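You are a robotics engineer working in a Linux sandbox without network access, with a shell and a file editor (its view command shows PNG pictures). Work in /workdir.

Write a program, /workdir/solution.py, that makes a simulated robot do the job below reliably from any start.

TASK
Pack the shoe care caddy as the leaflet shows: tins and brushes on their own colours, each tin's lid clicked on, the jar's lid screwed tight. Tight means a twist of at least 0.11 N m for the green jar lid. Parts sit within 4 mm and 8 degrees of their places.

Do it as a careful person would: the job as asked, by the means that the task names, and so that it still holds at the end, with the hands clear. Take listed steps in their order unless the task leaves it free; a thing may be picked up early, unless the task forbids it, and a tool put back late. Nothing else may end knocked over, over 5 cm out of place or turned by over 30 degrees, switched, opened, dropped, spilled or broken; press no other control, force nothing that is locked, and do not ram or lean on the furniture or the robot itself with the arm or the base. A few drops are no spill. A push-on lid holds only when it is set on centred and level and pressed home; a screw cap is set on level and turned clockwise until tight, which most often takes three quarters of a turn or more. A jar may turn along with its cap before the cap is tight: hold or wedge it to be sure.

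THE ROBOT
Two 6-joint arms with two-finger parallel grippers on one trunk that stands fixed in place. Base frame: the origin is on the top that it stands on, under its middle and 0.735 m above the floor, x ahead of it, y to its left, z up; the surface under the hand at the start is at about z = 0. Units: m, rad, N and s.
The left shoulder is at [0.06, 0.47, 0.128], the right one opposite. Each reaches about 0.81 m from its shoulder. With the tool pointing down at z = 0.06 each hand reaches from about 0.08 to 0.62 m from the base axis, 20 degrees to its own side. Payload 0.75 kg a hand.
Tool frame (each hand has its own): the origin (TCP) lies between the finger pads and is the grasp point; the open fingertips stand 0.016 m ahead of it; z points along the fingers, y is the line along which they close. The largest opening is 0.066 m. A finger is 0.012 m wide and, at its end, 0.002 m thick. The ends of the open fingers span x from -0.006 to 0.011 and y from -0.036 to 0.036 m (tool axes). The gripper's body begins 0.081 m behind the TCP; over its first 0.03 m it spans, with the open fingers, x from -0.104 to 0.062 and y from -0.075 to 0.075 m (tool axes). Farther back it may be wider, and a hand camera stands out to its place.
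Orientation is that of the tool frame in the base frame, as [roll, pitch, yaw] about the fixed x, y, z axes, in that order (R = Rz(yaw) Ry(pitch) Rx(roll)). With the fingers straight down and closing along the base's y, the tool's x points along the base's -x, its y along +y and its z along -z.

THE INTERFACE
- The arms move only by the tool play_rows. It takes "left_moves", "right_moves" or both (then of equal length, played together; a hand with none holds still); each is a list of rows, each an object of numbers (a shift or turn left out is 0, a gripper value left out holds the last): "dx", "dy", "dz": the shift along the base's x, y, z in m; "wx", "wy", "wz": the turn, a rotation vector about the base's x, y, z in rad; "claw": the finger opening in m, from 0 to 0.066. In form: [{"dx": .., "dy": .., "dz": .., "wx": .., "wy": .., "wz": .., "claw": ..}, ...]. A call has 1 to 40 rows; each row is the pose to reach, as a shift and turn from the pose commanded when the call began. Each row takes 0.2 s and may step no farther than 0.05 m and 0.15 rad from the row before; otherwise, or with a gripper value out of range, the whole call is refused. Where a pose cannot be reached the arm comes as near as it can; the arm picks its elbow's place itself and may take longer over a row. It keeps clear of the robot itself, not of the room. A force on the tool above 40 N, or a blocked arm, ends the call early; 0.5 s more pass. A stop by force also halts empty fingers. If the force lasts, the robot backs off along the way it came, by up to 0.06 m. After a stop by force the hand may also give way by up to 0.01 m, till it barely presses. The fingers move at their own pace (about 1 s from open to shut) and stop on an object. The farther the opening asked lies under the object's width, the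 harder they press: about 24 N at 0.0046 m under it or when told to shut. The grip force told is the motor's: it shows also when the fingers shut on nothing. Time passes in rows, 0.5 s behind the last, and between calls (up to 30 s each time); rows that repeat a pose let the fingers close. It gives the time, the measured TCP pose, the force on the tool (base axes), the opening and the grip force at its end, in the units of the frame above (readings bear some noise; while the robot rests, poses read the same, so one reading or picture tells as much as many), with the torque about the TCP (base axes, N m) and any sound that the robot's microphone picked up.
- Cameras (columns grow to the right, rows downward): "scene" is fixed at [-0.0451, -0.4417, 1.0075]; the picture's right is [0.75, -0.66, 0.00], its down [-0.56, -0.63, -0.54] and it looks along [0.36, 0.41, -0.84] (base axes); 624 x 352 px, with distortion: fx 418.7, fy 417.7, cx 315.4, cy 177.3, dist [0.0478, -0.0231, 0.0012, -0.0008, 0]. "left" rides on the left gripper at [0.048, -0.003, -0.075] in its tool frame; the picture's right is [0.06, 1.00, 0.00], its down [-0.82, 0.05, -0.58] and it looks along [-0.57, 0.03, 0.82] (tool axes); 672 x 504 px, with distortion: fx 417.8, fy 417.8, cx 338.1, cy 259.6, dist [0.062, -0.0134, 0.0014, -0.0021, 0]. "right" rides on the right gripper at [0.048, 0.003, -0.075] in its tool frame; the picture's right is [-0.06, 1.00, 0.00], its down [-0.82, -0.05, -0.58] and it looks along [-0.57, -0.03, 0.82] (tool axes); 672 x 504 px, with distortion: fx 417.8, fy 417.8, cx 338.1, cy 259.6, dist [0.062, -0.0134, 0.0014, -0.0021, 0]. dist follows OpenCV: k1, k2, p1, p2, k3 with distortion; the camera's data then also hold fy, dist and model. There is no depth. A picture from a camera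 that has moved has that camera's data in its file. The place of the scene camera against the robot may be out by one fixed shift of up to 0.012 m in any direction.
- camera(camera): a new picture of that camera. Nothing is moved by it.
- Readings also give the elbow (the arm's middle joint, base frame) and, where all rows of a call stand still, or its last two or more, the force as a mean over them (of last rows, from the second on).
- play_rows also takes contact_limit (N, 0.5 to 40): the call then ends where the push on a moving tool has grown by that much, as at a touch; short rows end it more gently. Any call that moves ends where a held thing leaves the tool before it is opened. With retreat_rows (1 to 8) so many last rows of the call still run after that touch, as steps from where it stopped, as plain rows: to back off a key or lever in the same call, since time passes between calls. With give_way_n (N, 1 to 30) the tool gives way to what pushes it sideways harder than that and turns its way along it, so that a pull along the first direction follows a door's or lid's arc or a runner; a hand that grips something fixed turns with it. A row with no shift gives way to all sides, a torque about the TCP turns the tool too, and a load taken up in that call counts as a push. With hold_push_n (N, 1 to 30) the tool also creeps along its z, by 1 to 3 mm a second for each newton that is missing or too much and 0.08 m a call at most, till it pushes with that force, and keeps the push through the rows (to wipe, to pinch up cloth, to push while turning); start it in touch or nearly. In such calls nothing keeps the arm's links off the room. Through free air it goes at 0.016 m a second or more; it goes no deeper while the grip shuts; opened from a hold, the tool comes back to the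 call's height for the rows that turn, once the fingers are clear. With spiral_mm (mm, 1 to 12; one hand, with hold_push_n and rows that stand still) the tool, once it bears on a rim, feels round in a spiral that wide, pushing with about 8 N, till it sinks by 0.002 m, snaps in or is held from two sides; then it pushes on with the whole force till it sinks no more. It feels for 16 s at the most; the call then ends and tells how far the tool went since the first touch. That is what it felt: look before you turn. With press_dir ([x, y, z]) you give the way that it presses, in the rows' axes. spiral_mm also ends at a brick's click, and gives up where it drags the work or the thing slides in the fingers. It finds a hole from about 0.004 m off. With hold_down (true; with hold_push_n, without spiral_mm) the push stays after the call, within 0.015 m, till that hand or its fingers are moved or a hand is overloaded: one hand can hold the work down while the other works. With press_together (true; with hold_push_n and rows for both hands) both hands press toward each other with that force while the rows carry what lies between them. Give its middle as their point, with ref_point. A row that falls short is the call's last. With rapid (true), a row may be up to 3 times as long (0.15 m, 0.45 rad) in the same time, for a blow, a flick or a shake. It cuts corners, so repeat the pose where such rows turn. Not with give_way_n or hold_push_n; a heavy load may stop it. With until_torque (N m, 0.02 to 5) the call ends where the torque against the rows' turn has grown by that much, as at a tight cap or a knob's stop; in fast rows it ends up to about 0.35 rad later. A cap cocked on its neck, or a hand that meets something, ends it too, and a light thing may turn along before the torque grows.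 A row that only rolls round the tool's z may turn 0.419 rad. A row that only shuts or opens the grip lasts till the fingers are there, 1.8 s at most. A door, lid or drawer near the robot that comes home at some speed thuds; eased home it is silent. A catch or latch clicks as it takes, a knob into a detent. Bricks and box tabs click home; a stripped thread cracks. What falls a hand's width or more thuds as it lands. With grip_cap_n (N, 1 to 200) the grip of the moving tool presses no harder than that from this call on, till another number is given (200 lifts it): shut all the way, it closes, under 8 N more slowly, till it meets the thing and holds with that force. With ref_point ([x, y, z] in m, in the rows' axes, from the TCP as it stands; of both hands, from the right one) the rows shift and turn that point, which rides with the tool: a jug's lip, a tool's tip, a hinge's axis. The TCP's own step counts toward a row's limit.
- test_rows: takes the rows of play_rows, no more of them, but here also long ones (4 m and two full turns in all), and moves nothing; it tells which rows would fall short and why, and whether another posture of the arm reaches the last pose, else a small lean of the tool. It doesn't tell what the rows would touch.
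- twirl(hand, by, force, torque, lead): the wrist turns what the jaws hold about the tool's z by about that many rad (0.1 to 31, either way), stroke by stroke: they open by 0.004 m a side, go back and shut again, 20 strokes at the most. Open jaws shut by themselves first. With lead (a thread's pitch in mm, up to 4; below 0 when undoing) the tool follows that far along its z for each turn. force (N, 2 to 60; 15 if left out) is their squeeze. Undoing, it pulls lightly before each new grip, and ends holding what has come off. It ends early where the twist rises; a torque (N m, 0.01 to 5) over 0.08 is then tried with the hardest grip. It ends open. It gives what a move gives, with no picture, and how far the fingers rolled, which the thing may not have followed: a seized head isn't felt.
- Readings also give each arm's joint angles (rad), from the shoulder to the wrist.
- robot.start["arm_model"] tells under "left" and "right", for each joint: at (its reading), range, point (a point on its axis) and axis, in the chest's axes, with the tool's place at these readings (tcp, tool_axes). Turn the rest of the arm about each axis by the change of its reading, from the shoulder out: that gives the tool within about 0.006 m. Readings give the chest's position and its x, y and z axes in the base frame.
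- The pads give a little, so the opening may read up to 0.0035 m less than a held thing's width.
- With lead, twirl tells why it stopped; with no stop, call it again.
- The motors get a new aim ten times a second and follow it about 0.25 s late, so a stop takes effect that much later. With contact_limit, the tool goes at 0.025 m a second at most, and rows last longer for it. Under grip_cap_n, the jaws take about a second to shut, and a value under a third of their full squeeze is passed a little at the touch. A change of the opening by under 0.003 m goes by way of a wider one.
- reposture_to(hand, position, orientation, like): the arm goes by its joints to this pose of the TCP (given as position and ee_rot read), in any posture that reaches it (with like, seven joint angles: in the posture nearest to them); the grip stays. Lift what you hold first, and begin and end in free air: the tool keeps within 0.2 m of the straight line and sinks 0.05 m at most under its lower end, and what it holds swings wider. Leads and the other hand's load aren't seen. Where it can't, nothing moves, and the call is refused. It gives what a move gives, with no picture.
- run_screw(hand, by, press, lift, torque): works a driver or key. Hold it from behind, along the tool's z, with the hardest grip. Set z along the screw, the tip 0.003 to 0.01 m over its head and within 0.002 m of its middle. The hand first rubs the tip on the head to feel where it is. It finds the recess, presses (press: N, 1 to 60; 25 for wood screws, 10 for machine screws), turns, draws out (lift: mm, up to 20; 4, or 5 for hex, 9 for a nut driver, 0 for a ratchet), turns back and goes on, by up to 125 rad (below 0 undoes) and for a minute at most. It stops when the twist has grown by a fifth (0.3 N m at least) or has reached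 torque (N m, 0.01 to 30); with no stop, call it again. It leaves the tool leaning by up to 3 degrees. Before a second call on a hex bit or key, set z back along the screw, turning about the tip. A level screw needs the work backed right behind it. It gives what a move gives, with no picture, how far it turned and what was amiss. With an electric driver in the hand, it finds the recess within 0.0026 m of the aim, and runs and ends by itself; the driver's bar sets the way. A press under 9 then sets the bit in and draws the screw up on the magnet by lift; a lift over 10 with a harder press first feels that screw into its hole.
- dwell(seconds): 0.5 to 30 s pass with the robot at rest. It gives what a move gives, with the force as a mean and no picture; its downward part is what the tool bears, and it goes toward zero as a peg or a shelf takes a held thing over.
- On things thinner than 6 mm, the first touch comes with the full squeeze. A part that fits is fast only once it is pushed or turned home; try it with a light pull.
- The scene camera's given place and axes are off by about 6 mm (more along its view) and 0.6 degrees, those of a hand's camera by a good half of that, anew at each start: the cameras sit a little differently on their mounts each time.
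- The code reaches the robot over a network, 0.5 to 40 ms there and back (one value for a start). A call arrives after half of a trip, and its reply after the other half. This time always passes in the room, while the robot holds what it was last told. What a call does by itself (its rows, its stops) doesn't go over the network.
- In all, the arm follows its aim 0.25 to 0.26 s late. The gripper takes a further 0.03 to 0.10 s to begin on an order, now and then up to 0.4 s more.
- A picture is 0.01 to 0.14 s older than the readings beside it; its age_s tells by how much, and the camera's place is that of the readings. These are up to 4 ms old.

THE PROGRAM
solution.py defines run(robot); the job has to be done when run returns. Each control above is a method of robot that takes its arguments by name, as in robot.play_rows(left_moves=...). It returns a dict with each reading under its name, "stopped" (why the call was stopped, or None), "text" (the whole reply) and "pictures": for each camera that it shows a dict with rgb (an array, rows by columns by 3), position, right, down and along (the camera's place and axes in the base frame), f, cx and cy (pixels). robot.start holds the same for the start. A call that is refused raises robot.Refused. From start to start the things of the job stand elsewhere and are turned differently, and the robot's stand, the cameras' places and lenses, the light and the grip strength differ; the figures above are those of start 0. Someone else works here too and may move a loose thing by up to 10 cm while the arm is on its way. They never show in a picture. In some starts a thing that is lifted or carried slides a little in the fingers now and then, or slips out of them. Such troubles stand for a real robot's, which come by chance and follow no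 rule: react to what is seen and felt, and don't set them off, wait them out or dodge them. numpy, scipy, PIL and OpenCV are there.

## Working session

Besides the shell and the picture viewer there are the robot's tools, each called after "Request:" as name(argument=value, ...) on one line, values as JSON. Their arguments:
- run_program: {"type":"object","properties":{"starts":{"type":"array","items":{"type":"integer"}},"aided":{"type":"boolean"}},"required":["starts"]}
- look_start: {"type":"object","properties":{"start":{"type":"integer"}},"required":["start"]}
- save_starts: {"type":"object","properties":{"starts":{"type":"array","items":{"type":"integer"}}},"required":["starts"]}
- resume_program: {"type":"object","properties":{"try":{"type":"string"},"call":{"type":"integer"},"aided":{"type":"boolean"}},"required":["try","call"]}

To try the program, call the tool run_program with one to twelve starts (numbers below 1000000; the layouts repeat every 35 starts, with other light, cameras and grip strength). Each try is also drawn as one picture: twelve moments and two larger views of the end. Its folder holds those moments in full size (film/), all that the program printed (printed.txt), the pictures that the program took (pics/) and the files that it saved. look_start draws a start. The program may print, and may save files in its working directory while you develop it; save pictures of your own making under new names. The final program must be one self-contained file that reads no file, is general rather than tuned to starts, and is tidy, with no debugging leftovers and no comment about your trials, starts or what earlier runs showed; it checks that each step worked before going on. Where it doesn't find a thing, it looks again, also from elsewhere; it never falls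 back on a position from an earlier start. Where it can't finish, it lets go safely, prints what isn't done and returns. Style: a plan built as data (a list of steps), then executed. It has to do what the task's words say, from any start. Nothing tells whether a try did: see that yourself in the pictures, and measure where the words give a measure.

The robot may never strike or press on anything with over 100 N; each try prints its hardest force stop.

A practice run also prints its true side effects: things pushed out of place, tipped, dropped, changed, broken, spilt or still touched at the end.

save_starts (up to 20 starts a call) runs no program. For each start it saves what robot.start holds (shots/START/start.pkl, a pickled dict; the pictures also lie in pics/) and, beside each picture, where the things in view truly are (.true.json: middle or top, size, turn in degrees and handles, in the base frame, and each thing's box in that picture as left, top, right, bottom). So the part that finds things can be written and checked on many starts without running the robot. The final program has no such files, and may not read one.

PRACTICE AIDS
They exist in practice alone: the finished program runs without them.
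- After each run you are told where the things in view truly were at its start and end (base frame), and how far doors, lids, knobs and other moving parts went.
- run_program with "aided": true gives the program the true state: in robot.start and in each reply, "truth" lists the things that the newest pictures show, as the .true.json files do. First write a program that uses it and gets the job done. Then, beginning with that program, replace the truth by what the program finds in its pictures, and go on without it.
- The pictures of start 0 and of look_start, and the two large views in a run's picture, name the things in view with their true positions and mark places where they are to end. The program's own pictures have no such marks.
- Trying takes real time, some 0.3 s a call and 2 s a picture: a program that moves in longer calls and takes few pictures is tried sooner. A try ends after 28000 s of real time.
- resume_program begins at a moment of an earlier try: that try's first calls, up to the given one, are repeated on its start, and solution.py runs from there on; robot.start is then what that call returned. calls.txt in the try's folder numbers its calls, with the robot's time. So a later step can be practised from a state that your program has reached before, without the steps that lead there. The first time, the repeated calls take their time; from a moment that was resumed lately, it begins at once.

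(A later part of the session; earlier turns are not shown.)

Request:
run_program(starts=[134,136,137,138,139,140,141,142,143,144,145,146])

```text
start 134: the program ran to its end; ended at 1410 s after 570 calls; force stops 0; side effects: none; picture: runs/034_start134/film.png
truly, at the start (base frame, m): red wax tin middle [0.384, 0.472, 0.019], turned 103.0 degrees; blue wax tin middle [0.237, 0.36, 0.019], turned -178.0 degrees; yellow wax tin middle [0.255, 0.258, 0.019], turned -132.0 degrees; shoe cream jar middle [0.338, 0.276, 0.033], turned 65.0 degrees; black travel brush middle [0.189, -0.269, 0.025], turned -86.0 degrees; beige travel brush middle [0.298, -0.26, 0.025], turned -158.0 degrees; dauber brush middle [0.105, 0.011, 0.01], turned 64.0 degrees; dauber brush middle [0.261, -0.437, 0.052], turned -53.0 degrees; pocket horn middle [0.399, -0.299, 0.072], turned -90.0 degrees; suede eraser middle [0.207, -0.365, 0.037], turned 46.0 degrees; proofing stick middle [0.117, -0.328, 0.013], turned 74.0 degrees; red wax lid middle [0.148, 0.101, 0.011], turned 90.0 degrees; blue wax lid middle [0.243, 0.494, 0.01], turned -168.0 degrees; yellow wax lid middle [0.16, 0.196, 0.013], turned -63.0 degrees; green jar lid middle [0.599, 0.34, 0.007], turned 160.0 degrees; drying block middle [0.402, -0.243, 0.023], turned -90.0 degrees
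truly, at the end (base frame, m): red wax tin middle [0.248, 0.157, 0.033], turned 70.0 degrees; blue wax tin middle [0.249, 0.083, 0.033], turned 106.0 degrees; yellow wax tin middle [0.249, 0.008, 0.033], turned -136.0 degrees; shoe cream jar middle [0.249, -0.073, 0.047], turned -2.0 degrees; black travel brush middle [0.318, 0.119, 0.039], turned 90.0 degrees; beige travel brush middle [0.318, -0.035, 0.039], turned 90.0 degrees; dauber brush middle [0.383, 0.169, 0.074], turned -110.0 degrees; dauber brush middle [0.383, 0.111, 0.074], turned 42.0 degrees; pocket horn middle [0.381, 0.05, 0.082], turned -90.0 degrees; suede eraser middle [0.383, -0.017, 0.051], turned -90.0 degrees; proofing stick middle [0.382, -0.085, 0.061], turned -72.0 degrees; red wax lid middle [0.248, 0.157, 0.041], turned 130.0 degrees; blue wax lid middle [0.248, 0.083, 0.042], turned 59.0 degrees; yellow wax lid middle [0.249, 0.008, 0.042], turned -44.0 degrees; green jar lid middle [0.249, -0.073, 0.067], turned -57.0 degrees; drying block middle [0.402, -0.243, 0.023], turned -90.0 degrees
Setback: eraser does not go in
The red lid has clicked on.
The blue lid has clicked on.
The yellow lid has clicked on.
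The jar lid has taken 0.33 and 0.27 N m.

start 136: the program ran to its end; ended at 1625 s after 658 calls; force stops 0; side effects: none; picture: runs/034_start136/film.png
truly, at the start (base frame, m): red wax tin middle [0.418, 0.336, 0.019], turned 141.0 degrees; blue wax tin middle [0.259, 0.206, 0.019], turned 17.0 degrees; yellow wax tin middle [0.153, 0.268, 0.018], turned 51.0 degrees; shoe cream jar middle [0.453, 0.027, 0.033], turned -21.0 degrees; black travel brush middle [0.299, -0.324, 0.025], turned 105.0 degrees; beige travel brush middle [0.275, -0.473, 0.023], turned -51.0 degrees; dauber brush middle [0.184, -0.324, 0.06], turned -124.0 degrees; dauber brush middle [0.183, -0.233, 0.06], turned 158.0 degrees; pocket horn middle [0.399, -0.349, 0.072], turned -90.0 degrees; suede eraser middle [0.509, -0.312, 0.014], turned -143.0 degrees; proofing stick middle [0.454, -0.076, 0.047], turned -100.0 degrees; red wax lid middle [0.419, 0.437, 0.012], turned -140.0 degrees; blue wax lid middle [0.217, 0.37, 0.013], turned -117.0 degrees; yellow wax lid middle [0.313, 0.298, 0.013], turned -173.0 degrees; green jar lid middle [0.402, 0.266, 0.015], turned -2.0 degrees; shoe care caddy middle [0.308, -0.008, 0.031], turned -90.0 degrees
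truly, at the end (base frame, m): red wax tin middle [0.249, 0.108, 0.033], turned 119.0 degrees; blue wax tin middle [0.249, 0.033, 0.033], turned -40.0 degrees; yellow wax tin middle [0.249, -0.042, 0.033], turned -119.0 degrees; shoe cream jar middle [0.25, -0.123, 0.047], turned -92.0 degrees; black travel brush middle [0.32, 0.069, 0.039], turned -90.0 degrees; beige travel brush middle [0.32, -0.086, 0.039], turned 90.0 degrees; dauber brush middle [0.384, 0.062, 0.074], turned -41.0 degrees; dauber brush middle [0.383, 0.12, 0.074], turned 86.0 degrees; pocket horn middle [0.383, 0.0, 0.082], turned -91.0 degrees; suede eraser middle [0.383, -0.068, 0.051], turned -90.0 degrees; proofing stick middle [0.383, -0.134, 0.061], turned -100.0 degrees; red wax lid middle [0.248, 0.108, 0.042], turned -172.0 degrees; blue wax lid middle [0.249, 0.033, 0.041], turned 18.0 degrees; yellow wax lid middle [0.249, -0.043, 0.042], turned -154.0 degrees; green jar lid middle [0.25, -0.123, 0.067], turned -98.0 degrees; drying block middle [0.403, -0.293, 0.023], turned -89.0 degrees
Setback: eraser does not go in
Setback: eraser does not go in
Setback in freeing the hands: the grip does not suit the place
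Setback: black brush is not where it was
The red lid has clicked on.
The blue lid has clicked on.
The yellow lid has clicked on.
The jar lid has taken 0.22 and 0.22 N m.

start 137: the program ran to its end; ended at 1366 s after 544 calls; force stops 0; side effects: none; picture: runs/034_start137/film.png
truly, at the start (base frame, m): red wax tin middle [0.3, 0.288, 0.019], turned 111.0 degrees; blue wax tin middle [0.167, 0.363, 0.019], turned 172.0 degrees; yellow wax tin middle [0.34, 0.199, 0.019], turned -144.0 degrees; shoe cream jar middle [0.508, 0.308, 0.028], turned -112.0 degrees; black travel brush middle [0.209, -0.283, 0.025], turned 178.0 degrees; beige travel brush middle [0.314, -0.268, 0.025], turned -88.0 degrees; dauber brush middle [0.148, -0.19, 0.052], turned 2.0 degrees; dauber brush middle [0.457, -0.275, 0.06], turned -98.0 degrees; pocket horn middle [0.399, -0.349, 0.072], turned -90.0 degrees; suede eraser middle [0.521, -0.354, 0.01], turned -112.0 degrees; proofing stick middle [0.392, -0.492, 0.013], turned -175.0 degrees; red wax lid middle [0.392, 0.278, 0.013], turned -85.0 degrees; blue wax lid middle [0.249, 0.38, 0.013], turned -85.0 degrees; yellow wax lid middle [0.148, -0.056, 0.011], turned 55.0 degrees; green jar lid middle [0.454, 0.382, 0.015], turned -153.0 degrees; shoe care caddy middle [0.308, -0.008, 0.031], turned -90.0 degrees
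truly, at the end (base frame, m): red wax tin middle [0.249, 0.108, 0.033], turned 83.0 degrees; blue wax tin middle [0.25, 0.033, 0.033], turned 103.0 degrees; yellow wax tin middle [0.249, -0.043, 0.033], turned 30.0 degrees; shoe cream jar middle [0.249, -0.123, 0.047], turned 178.0 degrees; black travel brush middle [0.32, 0.071, 0.039], turned 90.0 degrees; beige travel brush middle [0.32, -0.085, 0.039], turned -90.0 degrees; dauber brush middle [0.384, 0.12, 0.074], turned -113.0 degrees; dauber brush middle [0.383, 0.062, 0.074], turned -57.0 degrees; pocket horn middle [0.382, 0.001, 0.082], turned -92.0 degrees; suede eraser middle [0.383, -0.068, 0.051], turned -90.0 degrees; proofing stick middle [0.384, -0.133, 0.061], turned -3.0 degrees; red wax lid middle [0.249, 0.108, 0.041], turned -94.0 degrees; blue wax lid middle [0.25, 0.033, 0.041], turned -137.0 degrees; yellow wax lid middle [0.249, -0.043, 0.042], turned 8.0 degrees; green jar lid middle [0.249, -0.123, 0.067], turned 170.0 degrees; drying block middle [0.402, -0.293, 0.023], turned -90.0 degrees
Setback: stopped in row 12 (left hand): the held thing left the tool; the commanded pose is now the measured one
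The red lid has clicked on.
The blue lid has clicked on.
The yellow lid has clicked on.
The jar lid has taken 0.23 and 0.29 N m.

start 138: the program ran to its end; ended at 1624 s after 686 calls; force stops 0; side effects: none; picture: runs/034_start138/film.png
truly, at the start (base frame, m): red wax tin middle [0.22, 0.423, 0.019], turned -97.0 degrees; blue wax tin middle [0.488, 0.278, 0.019], turned -5.0 degrees; yellow wax tin middle [0.615, 0.319, 0.011], turned 35.0 degrees; shoe cream jar middle [0.502, 0.071, 0.033], turned -179.0 degrees; black travel brush middle [0.198, -0.336, 0.024], turned -70.0 degrees; beige travel brush middle [0.364, -0.218, 0.025], turned -88.0 degrees; dauber brush middle [0.509, -0.259, 0.06], turned 144.0 degrees; pocket horn middle [0.449, -0.299, 0.072], turned -90.0 degrees; suede eraser middle [0.231, -0.211, 0.037], turned -2.0 degrees; proofing stick middle [0.274, -0.351, 0.047], turned -54.0 degrees; red wax lid middle [0.324, 0.54, 0.005], turned 134.0 degrees; blue wax lid middle [0.198, 0.174, 0.011], turned -133.0 degrees; yellow wax lid middle [0.194, 0.336, 0.01], turned 118.0 degrees; green jar lid middle [0.344, 0.35, 0.015], turned 77.0 degrees; shoe care caddy middle [0.358, 0.042, 0.031], turned -90.0 degrees; blue work board middle [0.367, 0.042, 0.004], turned -90.0 degrees
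truly, at the end (base frame, m): red wax tin middle [0.298, 0.158, 0.033], turned -130.0 degrees; blue wax tin middle [0.298, 0.083, 0.033], turned -20.0 degrees; yellow wax tin middle [0.297, 0.008, 0.033], turned -50.0 degrees; shoe cream jar middle [0.297, -0.073, 0.047], turned -2.0 degrees; black travel brush middle [0.368, 0.121, 0.039], turned 90.0 degrees; beige travel brush middle [0.367, -0.035, 0.039], turned -90.0 degrees; dauber brush middle [0.433, 0.111, 0.074], turned -124.0 degrees; dauber brush middle [0.433, 0.169, 0.074], turned 101.0 degrees; pocket horn middle [0.43, 0.05, 0.082], turned -92.0 degrees; suede eraser middle [0.431, -0.019, 0.051], turned -90.0 degrees; proofing stick middle [0.431, -0.085, 0.061], turned 18.0 degrees; red wax lid middle [0.298, 0.158, 0.042], turned 97.0 degrees; blue wax lid middle [0.298, 0.083, 0.042], turned -2.0 degrees; yellow wax lid middle [0.298, 0.008, 0.042], turned 154.0 degrees; green jar lid middle [0.297, -0.073, 0.067], turned 64.0 degrees; drying block middle [0.452, -0.243, 0.023], turned -90.0 degrees
Setback: eraser does not go in
Setback: stopped in row 10 (left hand): the held thing left the tool; the commanded pose is now the measured one
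Setback: yellow tin is not in the fingers
The red lid has clicked on.
The blue lid has clicked on.
The yellow lid has clicked on.
The jar lid has taken 0.21 and 0.36 N m.

start 139: the program ran to its end; ended at 1313 s after 534 calls; force stops 0; side effects: none; picture: runs/034_start139/film.png
truly, at the start (base frame, m): red wax tin middle [0.259, 0.544, 0.011], turned 102.0 degrees; blue wax tin middle [0.403, 0.295, 0.019], turned 99.0 degrees; yellow wax tin middle [0.426, 0.409, 0.019], turned -142.0 degrees; shoe cream jar middle [0.303, 0.35, 0.033], turned 135.0 degrees; black travel brush middle [0.231, -0.332, 0.025], turned 12.0 degrees; beige travel brush middle [0.194, -0.1, 0.023], turned 65.0 degrees; dauber brush middle [0.285, -0.231, 0.06], turned -50.0 degrees; dauber brush middle [0.516, -0.179, 0.06], turned -86.0 degrees; pocket horn middle [0.449, -0.299, 0.072], turned -90.0 degrees; suede eraser middle [0.508, -0.375, 0.037], turned -144.0 degrees; proofing stick middle [0.441, -0.358, 0.047], turned -148.0 degrees; red wax lid middle [0.271, 0.265, 0.013], turned -47.0 degrees; blue wax lid middle [0.542, 0.41, 0.01], turned 146.0 degrees; yellow wax lid middle [0.447, 0.497, 0.01], turned 127.0 degrees; green jar lid middle [0.233, 0.423, 0.015], turned -100.0 degrees; shoe care caddy middle [0.358, 0.042, 0.031], turned -90.0 degrees
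truly, at the end (base frame, m): red wax tin middle [0.299, 0.157, 0.033], turned 8.0 degrees; blue wax tin middle [0.298, 0.082, 0.033], turned 23.0 degrees; yellow wax tin middle [0.299, 0.006, 0.033], turned 143.0 degrees; shoe cream jar middle [0.298, -0.073, 0.047], turned -92.0 degrees; black travel brush middle [0.369, 0.12, 0.039], turned 90.0 degrees; beige travel brush middle [0.37, -0.035, 0.039], turned 90.0 degrees; dauber brush middle [0.433, 0.17, 0.074], turned -10.0 degrees; dauber brush middle [0.433, 0.112, 0.074], turned 52.0 degrees; pocket horn middle [0.431, 0.049, 0.082], turned -91.0 degrees; suede eraser middle [0.432, -0.019, 0.051], turned 91.0 degrees; proofing stick middle [0.432, -0.085, 0.061], turned -127.0 degrees; red wax lid middle [0.299, 0.158, 0.042], turned 4.0 degrees; blue wax lid middle [0.298, 0.082, 0.041], turned 115.0 degrees; yellow wax lid middle [0.299, 0.006, 0.042], turned 86.0 degrees; green jar lid middle [0.298, -0.073, 0.067], turned -96.0 degrees; drying block middle [0.453, -0.243, 0.023], turned -89.0 degrees
The red lid has clicked on.
The blue lid has clicked on.
The yellow lid has clicked on.
Setback: jar lid is not where it was
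The jar lid has taken 0.23 and 0.31 N m.

start 140: the program ran to its end; ended at 1602 s after 632 calls; force stops 0; side effects: none; picture: runs/034_start140/film.png
truly, at the start (base frame, m): red wax tin middle [0.45, 0.497, 0.016], turned -112.0 degrees; blue wax tin middle [0.387, 0.264, 0.019], turned -90.0 degrees; yellow wax tin middle [0.384, 0.364, 0.019], turned -170.0 degrees; shoe cream jar middle [0.264, 0.267, 0.033], turned -79.0 degrees; black travel brush middle [0.292, -0.218, 0.025], turned -88.0 degrees; beige travel brush middle [0.555, -0.248, 0.02], turned -94.0 degrees; dauber brush middle [0.513, 0.138, 0.06], turned 64.0 degrees; dauber brush middle [0.515, -0.026, 0.06], turned 129.0 degrees; pocket horn middle [0.449, -0.299, 0.072], turned -90.0 degrees; suede eraser middle [0.469, -0.442, 0.01], turned 21.0 degrees; proofing stick middle [0.22, -0.207, 0.047], turned 61.0 degrees; red wax lid middle [0.498, 0.268, 0.013], turned -104.0 degrees; blue wax lid middle [0.318, 0.463, 0.013], turned 148.0 degrees; yellow wax lid middle [0.202, 0.345, 0.012], turned -27.0 degrees; green jar lid middle [0.509, 0.357, 0.015], turned -105.0 degrees; drying block middle [0.452, -0.243, 0.023], turned -90.0 degrees
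truly, at the end (base frame, m): red wax tin middle [0.299, 0.157, 0.033], turned 162.0 degrees; blue wax tin middle [0.3, 0.082, 0.033], turned -168.0 degrees; yellow wax tin middle [0.299, 0.007, 0.033], turned 158.0 degrees; shoe cream jar middle [0.299, -0.073, 0.047], turned 88.0 degrees; black travel brush middle [0.37, 0.12, 0.039], turned -90.0 degrees; beige travel brush middle [0.136, 0.204, 0.02], turned -89.0 degrees; dauber brush middle [0.433, 0.111, 0.074], turned 69.0 degrees; dauber brush middle [0.433, 0.17, 0.074], turned -159.0 degrees; pocket horn middle [0.43, 0.05, 0.082], turned -91.0 degrees; suede eraser middle [0.433, -0.019, 0.051], turned 90.0 degrees; proofing stick middle [0.432, -0.085, 0.061], turned -21.0 degrees; red wax lid middle [0.299, 0.157, 0.042], turned 155.0 degrees; blue wax lid middle [0.3, 0.082, 0.042], turned 81.0 degrees; yellow wax lid middle [0.299, 0.007, 0.041], turned 92.0 degrees; green jar lid middle [0.299, -0.073, 0.067], turned -119.0 degrees; drying block middle [0.452, -0.243, 0.023], turned -90.0 degrees
Setback: beige brush is not where it was
Setback: beige brush is not where it was
Setback: beige brush is not where it was
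Setback: beige brush is not where it was
Setback: beige brush is not where it was
The red lid has clicked on.
The blue lid has clicked on.
The yellow lid has clicked on.
The jar lid has taken 0.25 and 0.25 N m.
Not done: place beige brush

start 141: the program ran to its end; ended at 1723 s after 755 calls; force stops 0; side effects: none; picture: runs/034_start141/film.png
truly, at the start (base frame, m): red wax tin middle [0.218, 0.479, 0.019], turned 78.0 degrees; blue wax tin middle [0.443, 0.419, 0.019], turned 9.0 degrees; yellow wax tin middle [0.211, 0.273, 0.019], turned -16.0 degrees; shoe cream jar middle [0.55, 0.326, 0.028], turned 180.0 degrees; black travel brush middle [0.292, -0.218, 0.025], turned -88.0 degrees; beige travel brush middle [0.196, -0.327, 0.023], turned 67.0 degrees; dauber brush middle [0.152, -0.071, 0.01], turned 96.0 degrees; dauber brush middle [0.304, -0.33, 0.06], turned 152.0 degrees; pocket horn middle [0.449, -0.299, 0.072], turned -90.0 degrees; suede eraser middle [0.175, -0.148, 0.014], turned -133.0 degrees; proofing stick middle [0.5, -0.071, 0.047], turned -100.0 degrees; red wax lid middle [0.376, 0.25, 0.013], turned 0.0 degrees; blue wax lid middle [0.425, 0.548, 0.005], turned 140.0 degrees; yellow wax lid middle [0.272, 0.373, 0.013], turned -149.0 degrees; green jar lid middle [0.538, 0.432, 0.012], turned -39.0 degrees; drying block middle [0.452, -0.243, 0.023], turned -90.0 degrees
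truly, at the end (base frame, m): red wax tin middle [0.301, 0.156, 0.033], turned 50.0 degrees; blue wax tin middle [0.3, 0.081, 0.033], turned -64.0 degrees; yellow wax tin middle [0.302, 0.006, 0.033], turned -34.0 degrees; shoe cream jar middle [0.301, -0.075, 0.047], turned 88.0 degrees; black travel brush middle [0.371, 0.118, 0.039], turned -90.0 degrees; beige travel brush middle [0.371, -0.037, 0.039], turned 90.0 degrees; dauber brush middle [0.435, 0.109, 0.074], turned 16.0 degrees; dauber brush middle [0.436, 0.167, 0.074], turned 130.0 degrees; pocket horn middle [0.433, 0.047, 0.082], turned -91.0 degrees; suede eraser middle [0.435, -0.02, 0.051], turned 91.0 degrees; proofing stick middle [0.436, -0.087, 0.061], turned -151.0 degrees; red wax lid middle [0.301, 0.156, 0.042], turned -38.0 degrees; blue wax lid middle [0.3, 0.081, 0.042], turned 34.0 degrees; yellow wax lid middle [0.302, 0.006, 0.041], turned -161.0 degrees; green jar lid middle [0.301, -0.075, 0.067], turned 64.0 degrees; drying block middle [0.449, -0.243, 0.023], turned -92.0 degrees
Setback: eraser does not go in
Setback: black brush does not go in
The red lid has clicked on.
The blue lid has clicked on.
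The yellow lid has clicked on.
The jar lid has taken 0.25 and 0.26 N m.

start 142: the program ran to its end; ended at 1141 s after 473 calls; force stops 0; side effects: none; picture: runs/034_start142/film.png
truly, at the start (base frame, m): red wax tin middle [0.383, 0.374, 0.019], turned 98.0 degrees; blue wax tin middle [0.498, 0.442, 0.019], turned 156.0 degrees; yellow wax tin middle [0.195, 0.508, 0.011], turned 39.0 degrees; shoe cream jar middle [0.489, 0.242, 0.033], turned 173.0 degrees; black travel brush middle [0.199, -0.358, 0.024], turned 42.0 degrees; beige travel brush middle [0.318, -0.329, 0.025], turned -96.0 degrees; dauber brush middle [0.511, 0.149, 0.06], turned -81.0 degrees; dauber brush middle [0.501, -0.032, 0.06], turned -107.0 degrees; pocket horn middle [0.449, -0.299, 0.072], turned -90.0 degrees; suede eraser middle [0.408, -0.387, 0.037], turned -144.0 degrees; proofing stick middle [0.159, -0.191, 0.013], turned -90.0 degrees; red wax lid middle [0.203, 0.112, 0.012], turned 108.0 degrees; blue wax lid middle [0.416, 0.464, 0.013], turned 112.0 degrees; yellow wax lid middle [0.202, 0.419, 0.012], turned 124.0 degrees; green jar lid middle [0.55, 0.317, 0.007], turned 171.0 degrees; shoe care caddy middle [0.358, 0.042, 0.031], turned -90.0 degrees
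truly, at the end (base frame, m): red wax tin middle [0.298, 0.157, 0.033], turned 69.0 degrees; blue wax tin middle [0.298, 0.082, 0.033], turned 102.0 degrees; yellow wax tin middle [0.298, 0.006, 0.033], turned 170.0 degrees; shoe cream jar middle [0.299, -0.073, 0.047], turned 178.0 degrees; black travel brush middle [0.369, 0.121, 0.039], turned 90.0 degrees; beige travel brush middle [0.368, -0.037, 0.039], turned -90.0 degrees; dauber brush middle [0.433, 0.17, 0.074], turned -54.0 degrees; dauber brush middle [0.434, 0.112, 0.074], turned -73.0 degrees; pocket horn middle [0.431, 0.049, 0.082], turned -91.0 degrees; suede eraser middle [0.432, -0.019, 0.051], turned 90.0 degrees; proofing stick middle [0.432, -0.084, 0.061], turned 32.0 degrees; red wax lid middle [0.298, 0.157, 0.041], turned -162.0 degrees; blue wax lid middle [0.298, 0.082, 0.041], turned 37.0 degrees; yellow wax lid middle [0.298, 0.006, 0.041], turned -82.0 degrees; green jar lid middle [0.299, -0.073, 0.067], turned -77.0 degrees; drying block middle [0.452, -0.243, 0.023], turned -90.0 degrees
The red lid has clicked on.
The blue lid has clicked on.
The yellow lid has clicked on.
The jar lid has taken 0.21 and 0.23 N m.

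start 143: the program ran to its end; ended at 1235 s after 509 calls; force stops 0; side effects: none; picture: runs/034_start143/film.png
truly, at the start (base frame, m): red wax tin middle [0.298, 0.499, 0.015], turned 68.0 degrees; blue wax tin middle [0.552, 0.307, 0.011], turned 56.0 degrees; yellow wax tin middle [0.467, 0.495, 0.016], turned -60.0 degrees; shoe cream jar middle [0.622, 0.39, 0.025], turned 8.0 degrees; black travel brush middle [0.2, -0.197, 0.024], turned -141.0 degrees; beige travel brush middle [0.483, -0.378, 0.025], turned 163.0 degrees; dauber brush middle [0.534, -0.224, 0.052], turned 20.0 degrees; dauber brush middle [0.228, -0.359, 0.06], turned 66.0 degrees; pocket horn middle [0.449, -0.299, 0.072], turned -90.0 degrees; suede eraser middle [0.221, -0.112, 0.037], turned -32.0 degrees; proofing stick middle [0.225, -0.289, 0.047], turned 152.0 degrees; red wax lid middle [0.201, 0.348, 0.011], turned -82.0 degrees; blue wax lid middle [0.257, 0.268, 0.013], turned 22.0 degrees; yellow wax lid middle [0.201, 0.079, 0.011], turned 152.0 degrees; green jar lid middle [0.32, 0.364, 0.015], turned -6.0 degrees; drying block middle [0.452, -0.243, 0.023], turned -90.0 degrees
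truly, at the end (base frame, m): red wax tin middle [0.298, 0.157, 0.033], turned -15.0 degrees; blue wax tin middle [0.298, 0.082, 0.033], turned -62.0 degrees; yellow wax tin middle [0.299, 0.007, 0.033], turned 166.0 degrees; shoe cream jar middle [0.298, -0.074, 0.047], turned -92.0 degrees; black travel brush middle [0.368, 0.12, 0.039], turned 90.0 degrees; beige travel brush middle [0.368, -0.037, 0.039], turned 90.0 degrees; dauber brush middle [0.433, 0.169, 0.074], turned 151.0 degrees; dauber brush middle [0.432, 0.111, 0.074], turned 178.0 degrees; pocket horn middle [0.431, 0.049, 0.082], turned -91.0 degrees; suede eraser middle [0.432, -0.019, 0.051], turned -90.0 degrees; proofing stick middle [0.433, -0.085, 0.061], turned 3.0 degrees; red wax lid middle [0.298, 0.157, 0.042], turned 42.0 degrees; blue wax lid middle [0.298, 0.082, 0.042], turned -16.0 degrees; yellow wax lid middle [0.299, 0.007, 0.042], turned -179.0 degrees; green jar lid middle [0.298, -0.074, 0.067], turned -16.0 degrees; drying block middle [0.453, -0.244, 0.023], turned -89.0 degrees
The red lid has clicked on.
The blue lid has clicked on.
The yellow lid has clicked on.
The jar lid has taken 0.30 and 0.26 N m.

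start 144: the program ran to its end; ended at 1150 s after 465 calls; force stops 0; side effects: none; picture: runs/034_start144/film.png
truly, at the start (base frame, m): red wax tin middle [0.6, 0.362, 0.011], turned -142.0 degrees; blue wax tin middle [0.212, 0.044, 0.019], turned -138.0 degrees; yellow wax tin middle [0.375, 0.438, 0.019], turned 89.0 degrees; shoe cream jar middle [0.509, 0.46, 0.033], turned -113.0 degrees; black travel brush middle [0.346, -0.21, 0.025], turned 35.0 degrees; beige travel brush middle [0.22, -0.314, 0.025], turned -108.0 degrees; dauber brush middle [0.554, -0.224, 0.052], turned 52.0 degrees; dauber brush middle [0.353, -0.415, 0.052], turned -58.0 degrees; pocket horn middle [0.449, -0.299, 0.072], turned -90.0 degrees; suede eraser middle [0.421, -0.384, 0.037], turned 18.0 degrees; proofing stick middle [0.344, -0.308, 0.047], turned 61.0 degrees; red wax lid middle [0.279, 0.383, 0.013], turned 144.0 degrees; blue wax lid middle [0.264, 0.546, 0.005], turned 60.0 degrees; yellow wax lid middle [0.449, 0.334, 0.013], turned 172.0 degrees; green jar lid middle [0.374, 0.348, 0.015], turned 10.0 degrees; shoe care caddy middle [0.358, 0.042, 0.031], turned -90.0 degrees
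truly, at the end (base frame, m): red wax tin middle [0.298, 0.157, 0.033], turned 176.0 degrees; blue wax tin middle [0.299, 0.082, 0.033], turned -138.0 degrees; yellow wax tin middle [0.299, 0.007, 0.033], turned 40.0 degrees; shoe cream jar middle [0.299, -0.074, 0.047], turned 178.0 degrees; black travel brush middle [0.368, 0.121, 0.039], turned 90.0 degrees; beige travel brush middle [0.368, -0.036, 0.039], turned -90.0 degrees; dauber brush middle [0.433, 0.17, 0.074], turned 125.0 degrees; dauber brush middle [0.433, 0.112, 0.074], turned -134.0 degrees; pocket horn middle [0.432, 0.049, 0.082], turned -90.0 degrees; suede eraser middle [0.432, -0.019, 0.051], turned -90.0 degrees; proofing stick middle [0.432, -0.085, 0.061], turned 79.0 degrees; red wax lid middle [0.298, 0.157, 0.042], turned 117.0 degrees; blue wax lid middle [0.299, 0.082, 0.041], turned -40.0 degrees; yellow wax lid middle [0.299, 0.008, 0.042], turned -163.0 degrees; green jar lid middle [0.299, -0.074, 0.067], turned -69.0 degrees; drying block middle [0.452, -0.243, 0.023], turned -90.0 degrees
The red lid has clicked on.
The blue lid has clicked on.
The yellow lid has clicked on.
The jar lid has taken 0.22 and 0.27 N m.

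start 145: the program ran to its end; ended at 2633 s after 1042 calls; force stops 0; side effects: none; picture: runs/034_start145/film.png
truly, at the start (base frame, m): red wax tin middle [0.558, 0.442, 0.011], turned 24.0 degrees; blue wax tin middle [0.202, -0.004, 0.018], turned -56.0 degrees; yellow wax tin middle [0.605, 0.288, 0.011], turned -65.0 degrees; shoe cream jar middle [0.362, 0.341, 0.033], turned 43.0 degrees; black travel brush middle [0.233, -0.245, 0.025], turned 12.0 degrees; beige travel brush middle [0.358, -0.33, 0.025], turned -69.0 degrees; dauber brush middle [0.156, -0.324, 0.014], turned 82.0 degrees; dauber brush middle [0.424, -0.421, 0.06], turned -6.0 degrees; pocket horn middle [0.449, -0.349, 0.072], turned -90.0 degrees; suede eraser middle [0.238, -0.47, 0.029], turned 163.0 degrees; proofing stick middle [0.514, -0.361, 0.047], turned 120.0 degrees; red wax lid middle [0.214, 0.382, 0.013], turned 33.0 degrees; blue wax lid middle [0.206, 0.265, 0.013], turned 38.0 degrees; yellow wax lid middle [0.327, 0.481, 0.005], turned -99.0 degrees; green jar lid middle [0.446, 0.332, 0.015], turned -109.0 degrees; shoe care caddy middle [0.358, -0.008, 0.031], turned -90.0 degrees
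truly, at the end (base frame, m): red wax tin middle [0.298, 0.107, 0.033], turned -26.0 degrees; blue wax tin middle [0.3, 0.032, 0.033], turned -38.0 degrees; yellow wax tin middle [0.299, -0.043, 0.033], turned -79.0 degrees; shoe cream jar middle [0.286, -0.116, 0.056], turned 147.0 degrees; black travel brush middle [0.37, 0.07, 0.039], turned -90.0 degrees; beige travel brush middle [0.368, -0.088, 0.039], turned -90.0 degrees; dauber brush middle [0.434, 0.062, 0.074], turned 37.0 degrees; dauber brush middle [0.433, 0.119, 0.074], turned 140.0 degrees; pocket horn middle [0.431, -0.001, 0.082], turned -90.0 degrees; suede eraser middle [0.433, -0.068, 0.051], turned 89.0 degrees; proofing stick middle [0.433, -0.135, 0.061], turned 160.0 degrees; red wax lid middle [0.298, 0.107, 0.041], turned -59.0 degrees; blue wax lid middle [0.3, 0.032, 0.042], turned -172.0 degrees; yellow wax lid middle [0.299, -0.043, 0.042], turned -3.0 degrees; green jar lid middle [0.286, -0.116, 0.076], turned 104.0 degrees; drying block middle [0.451, -0.293, 0.023], turned -91.0 degrees
Setback: the grip does not suit the place
Setback: eraser does not go in
Setback: eraser is not where it was
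Setback: stopped in row 36 (left hand): the held thing left the tool; the commanded pose is now the measured one
The red lid has clicked on.
The blue lid has clicked on.
Setback: yellow lid is not where it was
The yellow lid has clicked on.
Setback: stopped in row 9 (left hand): the held thing left the tool; the commanded pose is now the measured one
Setback: jar lid is not tight
Setback: jar lid is not tight
Setback: jar is not in the fingers
Setback: jar is not in the fingers
Setback: jar is not in the fingers
Setback: jar is not in the fingers
Not done: place jar
Not done: place jar lid
Not done: screw jar lid

start 146: the program ran to its end; ended at 1286 s after 503 calls; force stops 0; side effects: none; picture: runs/034_start146/film.png
truly, at the start (base frame, m): red wax tin middle [0.449, 0.28, 0.019], turned 94.0 degrees; blue wax tin middle [0.253, 0.266, 0.019], turned 125.0 degrees; yellow wax tin middle [0.146, 0.177, 0.016], turned -45.0 degrees; shoe cream jar middle [0.339, 0.213, 0.033], turned 144.0 degrees; black travel brush middle [0.195, -0.278, 0.025], turned -16.0 degrees; beige travel brush middle [0.314, -0.268, 0.025], turned -88.0 degrees; dauber brush middle [0.468, -0.284, 0.06], turned 35.0 degrees; dauber brush middle [0.18, -0.435, 0.06], turned -52.0 degrees; pocket horn middle [0.399, -0.349, 0.072], turned -90.0 degrees; suede eraser middle [0.166, -0.196, 0.037], turned -36.0 degrees; proofing stick middle [0.523, -0.383, 0.013], turned 91.0 degrees; red wax lid middle [0.411, 0.385, 0.013], turned 30.0 degrees; blue wax lid middle [0.22, 0.41, 0.013], turned -102.0 degrees; yellow wax lid middle [0.149, 0.327, 0.011], turned 89.0 degrees; green jar lid middle [0.445, 0.218, 0.015], turned -2.0 degrees; drying block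 middle [0.402, -0.293, 0.023], turned -90.0 degrees
truly, at the end (base frame, m): red wax tin middle [0.248, 0.107, 0.033], turned 22.0 degrees; blue wax tin middle [0.249, 0.032, 0.033], turned 134.0 degrees; yellow wax tin middle [0.248, -0.043, 0.033], turned -99.0 degrees; shoe cream jar middle [0.249, -0.123, 0.047], turned 178.0 degrees; black travel brush middle [0.319, 0.071, 0.039], turned -90.0 degrees; beige travel brush middle [0.32, -0.085, 0.039], turned -90.0 degrees; dauber brush middle [0.383, 0.12, 0.074], turned 177.0 degrees; dauber brush middle [0.383, 0.061, 0.074], turned 71.0 degrees; pocket horn middle [0.38, 0.0, 0.082], turned -90.0 degrees; suede eraser middle [0.383, -0.069, 0.051], turned 90.0 degrees; proofing stick middle [0.382, -0.134, 0.061], turned 65.0 degrees; red wax lid middle [0.248, 0.107, 0.042], turned -25.0 degrees; blue wax lid middle [0.249, 0.033, 0.042], turned 160.0 degrees; yellow wax lid middle [0.248, -0.043, 0.041], turned -143.0 degrees; green jar lid middle [0.249, -0.123, 0.067], turned 179.0 degrees; drying block middle [0.403, -0.293, 0.023], turned -89.0 degrees
The red lid has clicked on.
The blue lid has clicked on.
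The yellow lid has clicked on.
The jar lid has taken 0.23 and 0.24 N m.
```

```bash
cd /workdir && cat nl.sh st.sh && grep -n "STEP\|TROUBLE\|LEG" runs/034_start140/notes.txt | sed -n 1,80p | cut -c1-200
```

```text
#!/bin/bash
# nl.sh run:start from to [regex] : notes between call numbers
awk -v a=$2 -v b=$3 '$1>=a && $1<=b' runs/${1%%:*}_start${1##*:}/notes.txt | grep -E "${4:-.}" | sed 's/  */ /g; s/^ //; s/^\([0-9]*\) [0-9]* /\1 /; s/\[ /[/g; s/ \]/]/g' | cut -c1-${5:-150}
#!/bin/bash
# st.sh run [starts]: troubles and ends
r=$1; shift
for d in $( [ $# -gt 0 ] && for s in $@; do echo runs/${r}_start$s; done || ls -d runs/${r}_start*); do
echo "== ${d##*start}: $(grep -E "TROUBLE|RECOVER|STOPPED|END|Error|SOUND" $d/notes.txt | grep -v "torque grew\|SOUND snap$" | sed 's/  */ /g; s/^ //; s/^\([0-9]*\) [0-9]* /\1 /; s/TROUBLE //' | cut -c1-90 | uniq -c | sed 's/^ *1 //; s/^ *\([0-9]*\) \([0-9]* [a-zA-Z]\)/\1x \2/' | tr '\n' ';' | cut -c1-900) $(cat $d/printed.txt | tr '\n' ';' | cut -c1-300)"
done
18:  52   141 STEP place first dauber
19:  52   141 LEG first dauber left 1.53 from [157.  -68.    8.1] z [ 69.3 -13.4 -70.8] to home
39:  79   230 STEP place second dauber
40:  79   230 LEG second dauber left 1.78 from [155.1  96.1   8.2] z [ 55.   44.5 -70.7] to home
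72: 117   300 STEP place horn
73: 117   300 LEG horn right 1.52 from [  94.7 -341.7   16.4] z [  5.5  70.1 -71.1] to home
99: 151   362 STEP place eraser
100: 151   362 LEG eraser right 4.17 from [ 100.2 -456.9   10.2] z [-25.4  65.9 -70.8] to home
116: 174   416 STEP place stick
117: 174   416 LEG stick right 0.12 from [-137.9 -249.2    8.1] z [   0.    -0.1 -100. ] to home
133: 196   466 STEP place black brush
134: 196   466 LEG black brush right 2.34 from [ -66.1 -259.7    8. ] z [   0.1    0.  -100. ] to [-225.  -80.    0.]
144: 211   498 LEG black brush left 0.86 from [-224.2  -78.9   -0. ] z [  -0.   -0. -100.] to home
174: 247   570 STEP place beige brush
175: 247   570 LEG beige brush right 9.97 from [ 179.3 -288.3   18.5] z [ 18.6  67.6 -71.4] to [-203.3  -48.4   51.7]
187: 266   620 LEG beige brush right 1.87 from [-195.2  -47.5   47.2] z [ 22.8  52.4 -82.1] to home
189: 268   630 TROUBLE beige brush is not where it was
196: 279   660 STEP place beige brush
197: 288   687 LEG beige brush left 9.67 from [-197.8  -13.9   15.8] z [-11.2  12.1 -98.6] to [-248.   100.    15.7]
207: 304   738 LEG beige brush left 1.12 from [-260.7   80.7   22. ] z [-44.6  28.4 -84.9] to home
209: 308   756 TROUBLE beige brush is not where it was
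216: 317   776 STEP place beige brush
217: 322   792 LEG beige brush left 9.66 from [-240.6   99.8   17.2] z [ 16.2  -0.3 -98.7] to [-248.   160.    15.7]
227: 337   828 LEG beige brush left 1.15 from [-260.4  168.5   19. ] z [-44.7 -22.9 -86.5] to home
229: 339   837 TROUBLE beige brush is not where it was
236: 348   855 STEP place beige brush
237: 353   871 LEG beige brush left 9.67 from [-239.4  159.4   16.8] z [ 16.8   1.2 -98.6] to [-248.   160.    15.7]
247: 368   910 LEG beige brush left 1.18 from [-267.4  182.3   23.5] z [-45.2 -23.8 -85.9] to home
249: 370   919 TROUBLE beige brush is not where it was
256: 379   938 STEP place beige brush
257: 385   960 LEG beige brush left 9.61 from [-239.7  159.4   20.2] z [   0.3   -0.  -100. ] to [-248.   160.    15.7]
267: 402  1014 LEG beige brush left 1.11 from [-244.3  149.9   11.5] z [-42.7  25.1 -86.8] to home
269: 405  1029 TROUBLE beige brush is not where it was
276: 414  1049 STEP place red tin
277: 414  1049 LEG red tin left 0.45 from [ 91.1 453.7   4.4] z [ -1.3 -18.8 -98.2] to home
289: 432  1090 STEP place blue tin
290: 432  1090 LEG blue tin left 0.41 from [ 29.  222.2   8. ] z [   0.1    0.  -100. ] to home
302: 450  1132 STEP place yellow tin
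303: 450  1132 LEG yellow tin left 0.38 from [ 24.8 322.5   8.2] z [   0.    0. -100.] to home
315: 467  1169 STEP place red lid
316: 467  1169 LEG red lid left 0.76 from [138.5 226.7   8.3] z [   0.1   -0.  -100. ] to home
326: 482  1205 STEP click red lid
331: 490  1227 STEP place blue lid
332: 490  1227 LEG blue lid left 0.83 from [-40.1 420.8   8.3] z [   0.     0.1 -100. ] to home
342: 505  1263 STEP click blue lid
348: 512  1281 STEP place yellow lid
349: 512  1281 LEG yellow lid left 1.15 from [-154.7  302.9    5.8] z [ -2.4  12.8 -99.1] to home
359: 528  1326 STEP click yellow lid
364: 535  1349 STEP place jar
365: 535  1349 LEG jar left 0.24 from [-94.1 225.1   8.1] z [ -5.   25.4 -96.6] to home
385: 561  1404 STEP place jar lid
386: 561  1404 LEG jar lid left 0.80 from [149.9 315.2   7.8] z [-18.6  17.9 -96.6] to home
398: 581  1458 STEP screw jar lid
418: 620  1570 STEP review 
```

```bash
cd /workdir && grep -n "STEP\|TROUBLE\|LEG\|STOPPED\|twisted" runs/034_start145/notes.txt | tail -50 | cut -c1-200
```

```text
285: 522  1259 LEG yellow tin left 0.61 from [246.  295.3   0. ] z [ 22.2 -13.3 -96.6] to home
297: 539  1302 STEP place red lid
298: 539  1302 LEG red lid left 0.91 from [-144.   389.9    8. ] z [  -0.    -0.1 -100. ] to home
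302: 547  1331   STOPPED stopped in row 36 (left hand): the held thing left the tool; the commanded pose is now the measured one
303: 547  1331 TROUBLE stopped in row 36 (left hand): the held thing left the tool; the commanded pose is now the measured one
313: 557  1350 STEP place red lid
314: 562  1365 LEG red lid left 0.76 from [-44.1 210.9   8.1] z [  -0.    -0.1 -100. ] to home
326: 579  1403 STEP click red lid
332: 587  1427 STEP place blue lid
333: 587  1427 LEG blue lid left 0.89 from [-150.7  272.7    8.4] z [  6.2   6.6 -99.6] to home
345: 607  1482 STEP click blue lid
351: 614  1501 STEP place yellow lid
352: 614  1501 LEG yellow lid left 0.97 from [-30.7 489.   -0.1] z [-15.4 -20.6 -96.6] to home
354: 616  1509 TROUBLE yellow lid is not where it was
364: 625  1530 STEP place yellow lid
365: 630  1543 LEG yellow lid left 0.98 from [-29.9 487.9  -0. ] z [-15.5 -20.7 -96.6] to home
377: 648  1588 STEP click yellow lid
382: 656  1615 STEP place jar
383: 656  1615 LEG jar left 0.75 from [  3.9 348.5   8.1] z [-34.2  36.5 -86.6] to home
387: 665  1645   STOPPED stopped in row 9 (left hand): the held thing left the tool; the commanded pose is now the measured one
388: 665  1645 TROUBLE stopped in row 9 (left hand): the held thing left the tool; the commanded pose is now the measured one
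399: 675  1665 STEP place jar
400: 680  1681 LEG jar left 1.29 from [ -6.3 261.8   8. ] z [ -8.8  24.3 -96.6] to [-195.  -80.    0.]
410: 696  1722 LEG jar right 0.24 from [-195.6  -80.    -0.8] z [ -0.   25.8 -96.6] to home
422: 714  1762 STEP place jar lid
423: 714  1762 LEG jar lid left 2.13 from [ 87.7 339.7   7.9] z [-64.7 -28.6 -70.7] to home
435: 732  1805 STEP screw jar lid
438: 742  1845 twisted None 2.54 0.000 39.40 [ -59.6 -114.6   76. ]
442: 754  1888 twisted None 2.53 0.000 25.00 [ -59.3 -110.    86.8]
444: 761  1902 TROUBLE jar lid is not tight
456: 771  1926 STEP place jar lid
457: 771  1926 LEG jar lid right 0.26 from [ -59.6 -120.3   64.3] z [ -0.2  13.  -99.1] to home
471: 790  1964 STEP screw jar lid
474: 798  1994   STOPPED stopped in row 12 (right hand): the torque grew by the amount asked; the commanded pose is now the measured on
479: 802  1999 twisted None 1.13 0.510 45.20 [ -59.5 -113.6   78.2]
483: 813  2037   STOPPED stopped in row 25 (right hand): the torque grew by the amount asked; the commanded pose is now the measured on
500: 829  2058 twisted None 2.79 0.027 37.80 [ -62.8 -105.    86.7]
502: 836  2073 TROUBLE jar lid is not tight
514: 846  2096 STEP place jar
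515: 959  2417 LEG jar right 3.66 from [ -69.6 -107.1   31.2] z [  -0.1   -0.  -100. ] to home
519: 964  2440 TROUBLE jar is not in the fingers
530: 976  2466 STEP place jar
531: 980  2476 LEG jar right 3.71 from [ -70.2 -106.4   29.9] z [ -3.2   2.2 -99.9] to home
535: 987  2498 TROUBLE jar is not in the fingers
546: 999  2524 STEP place jar
547:1003  2534 LEG jar right 3.73 from [ -70.9 -106.1   29.2] z [  -0.3    1.6 -100. ] to home
551:1008  2548 TROUBLE jar is not in the fingers
562:1020  2575 STEP place jar
563:1024  2584 LEG jar left 4.25 from [ -71.5 -106.3   29.5] z [  7.2 -46.2 -88.4] to home
567:1030  2605 TROUBLE jar is not in the fingers
```

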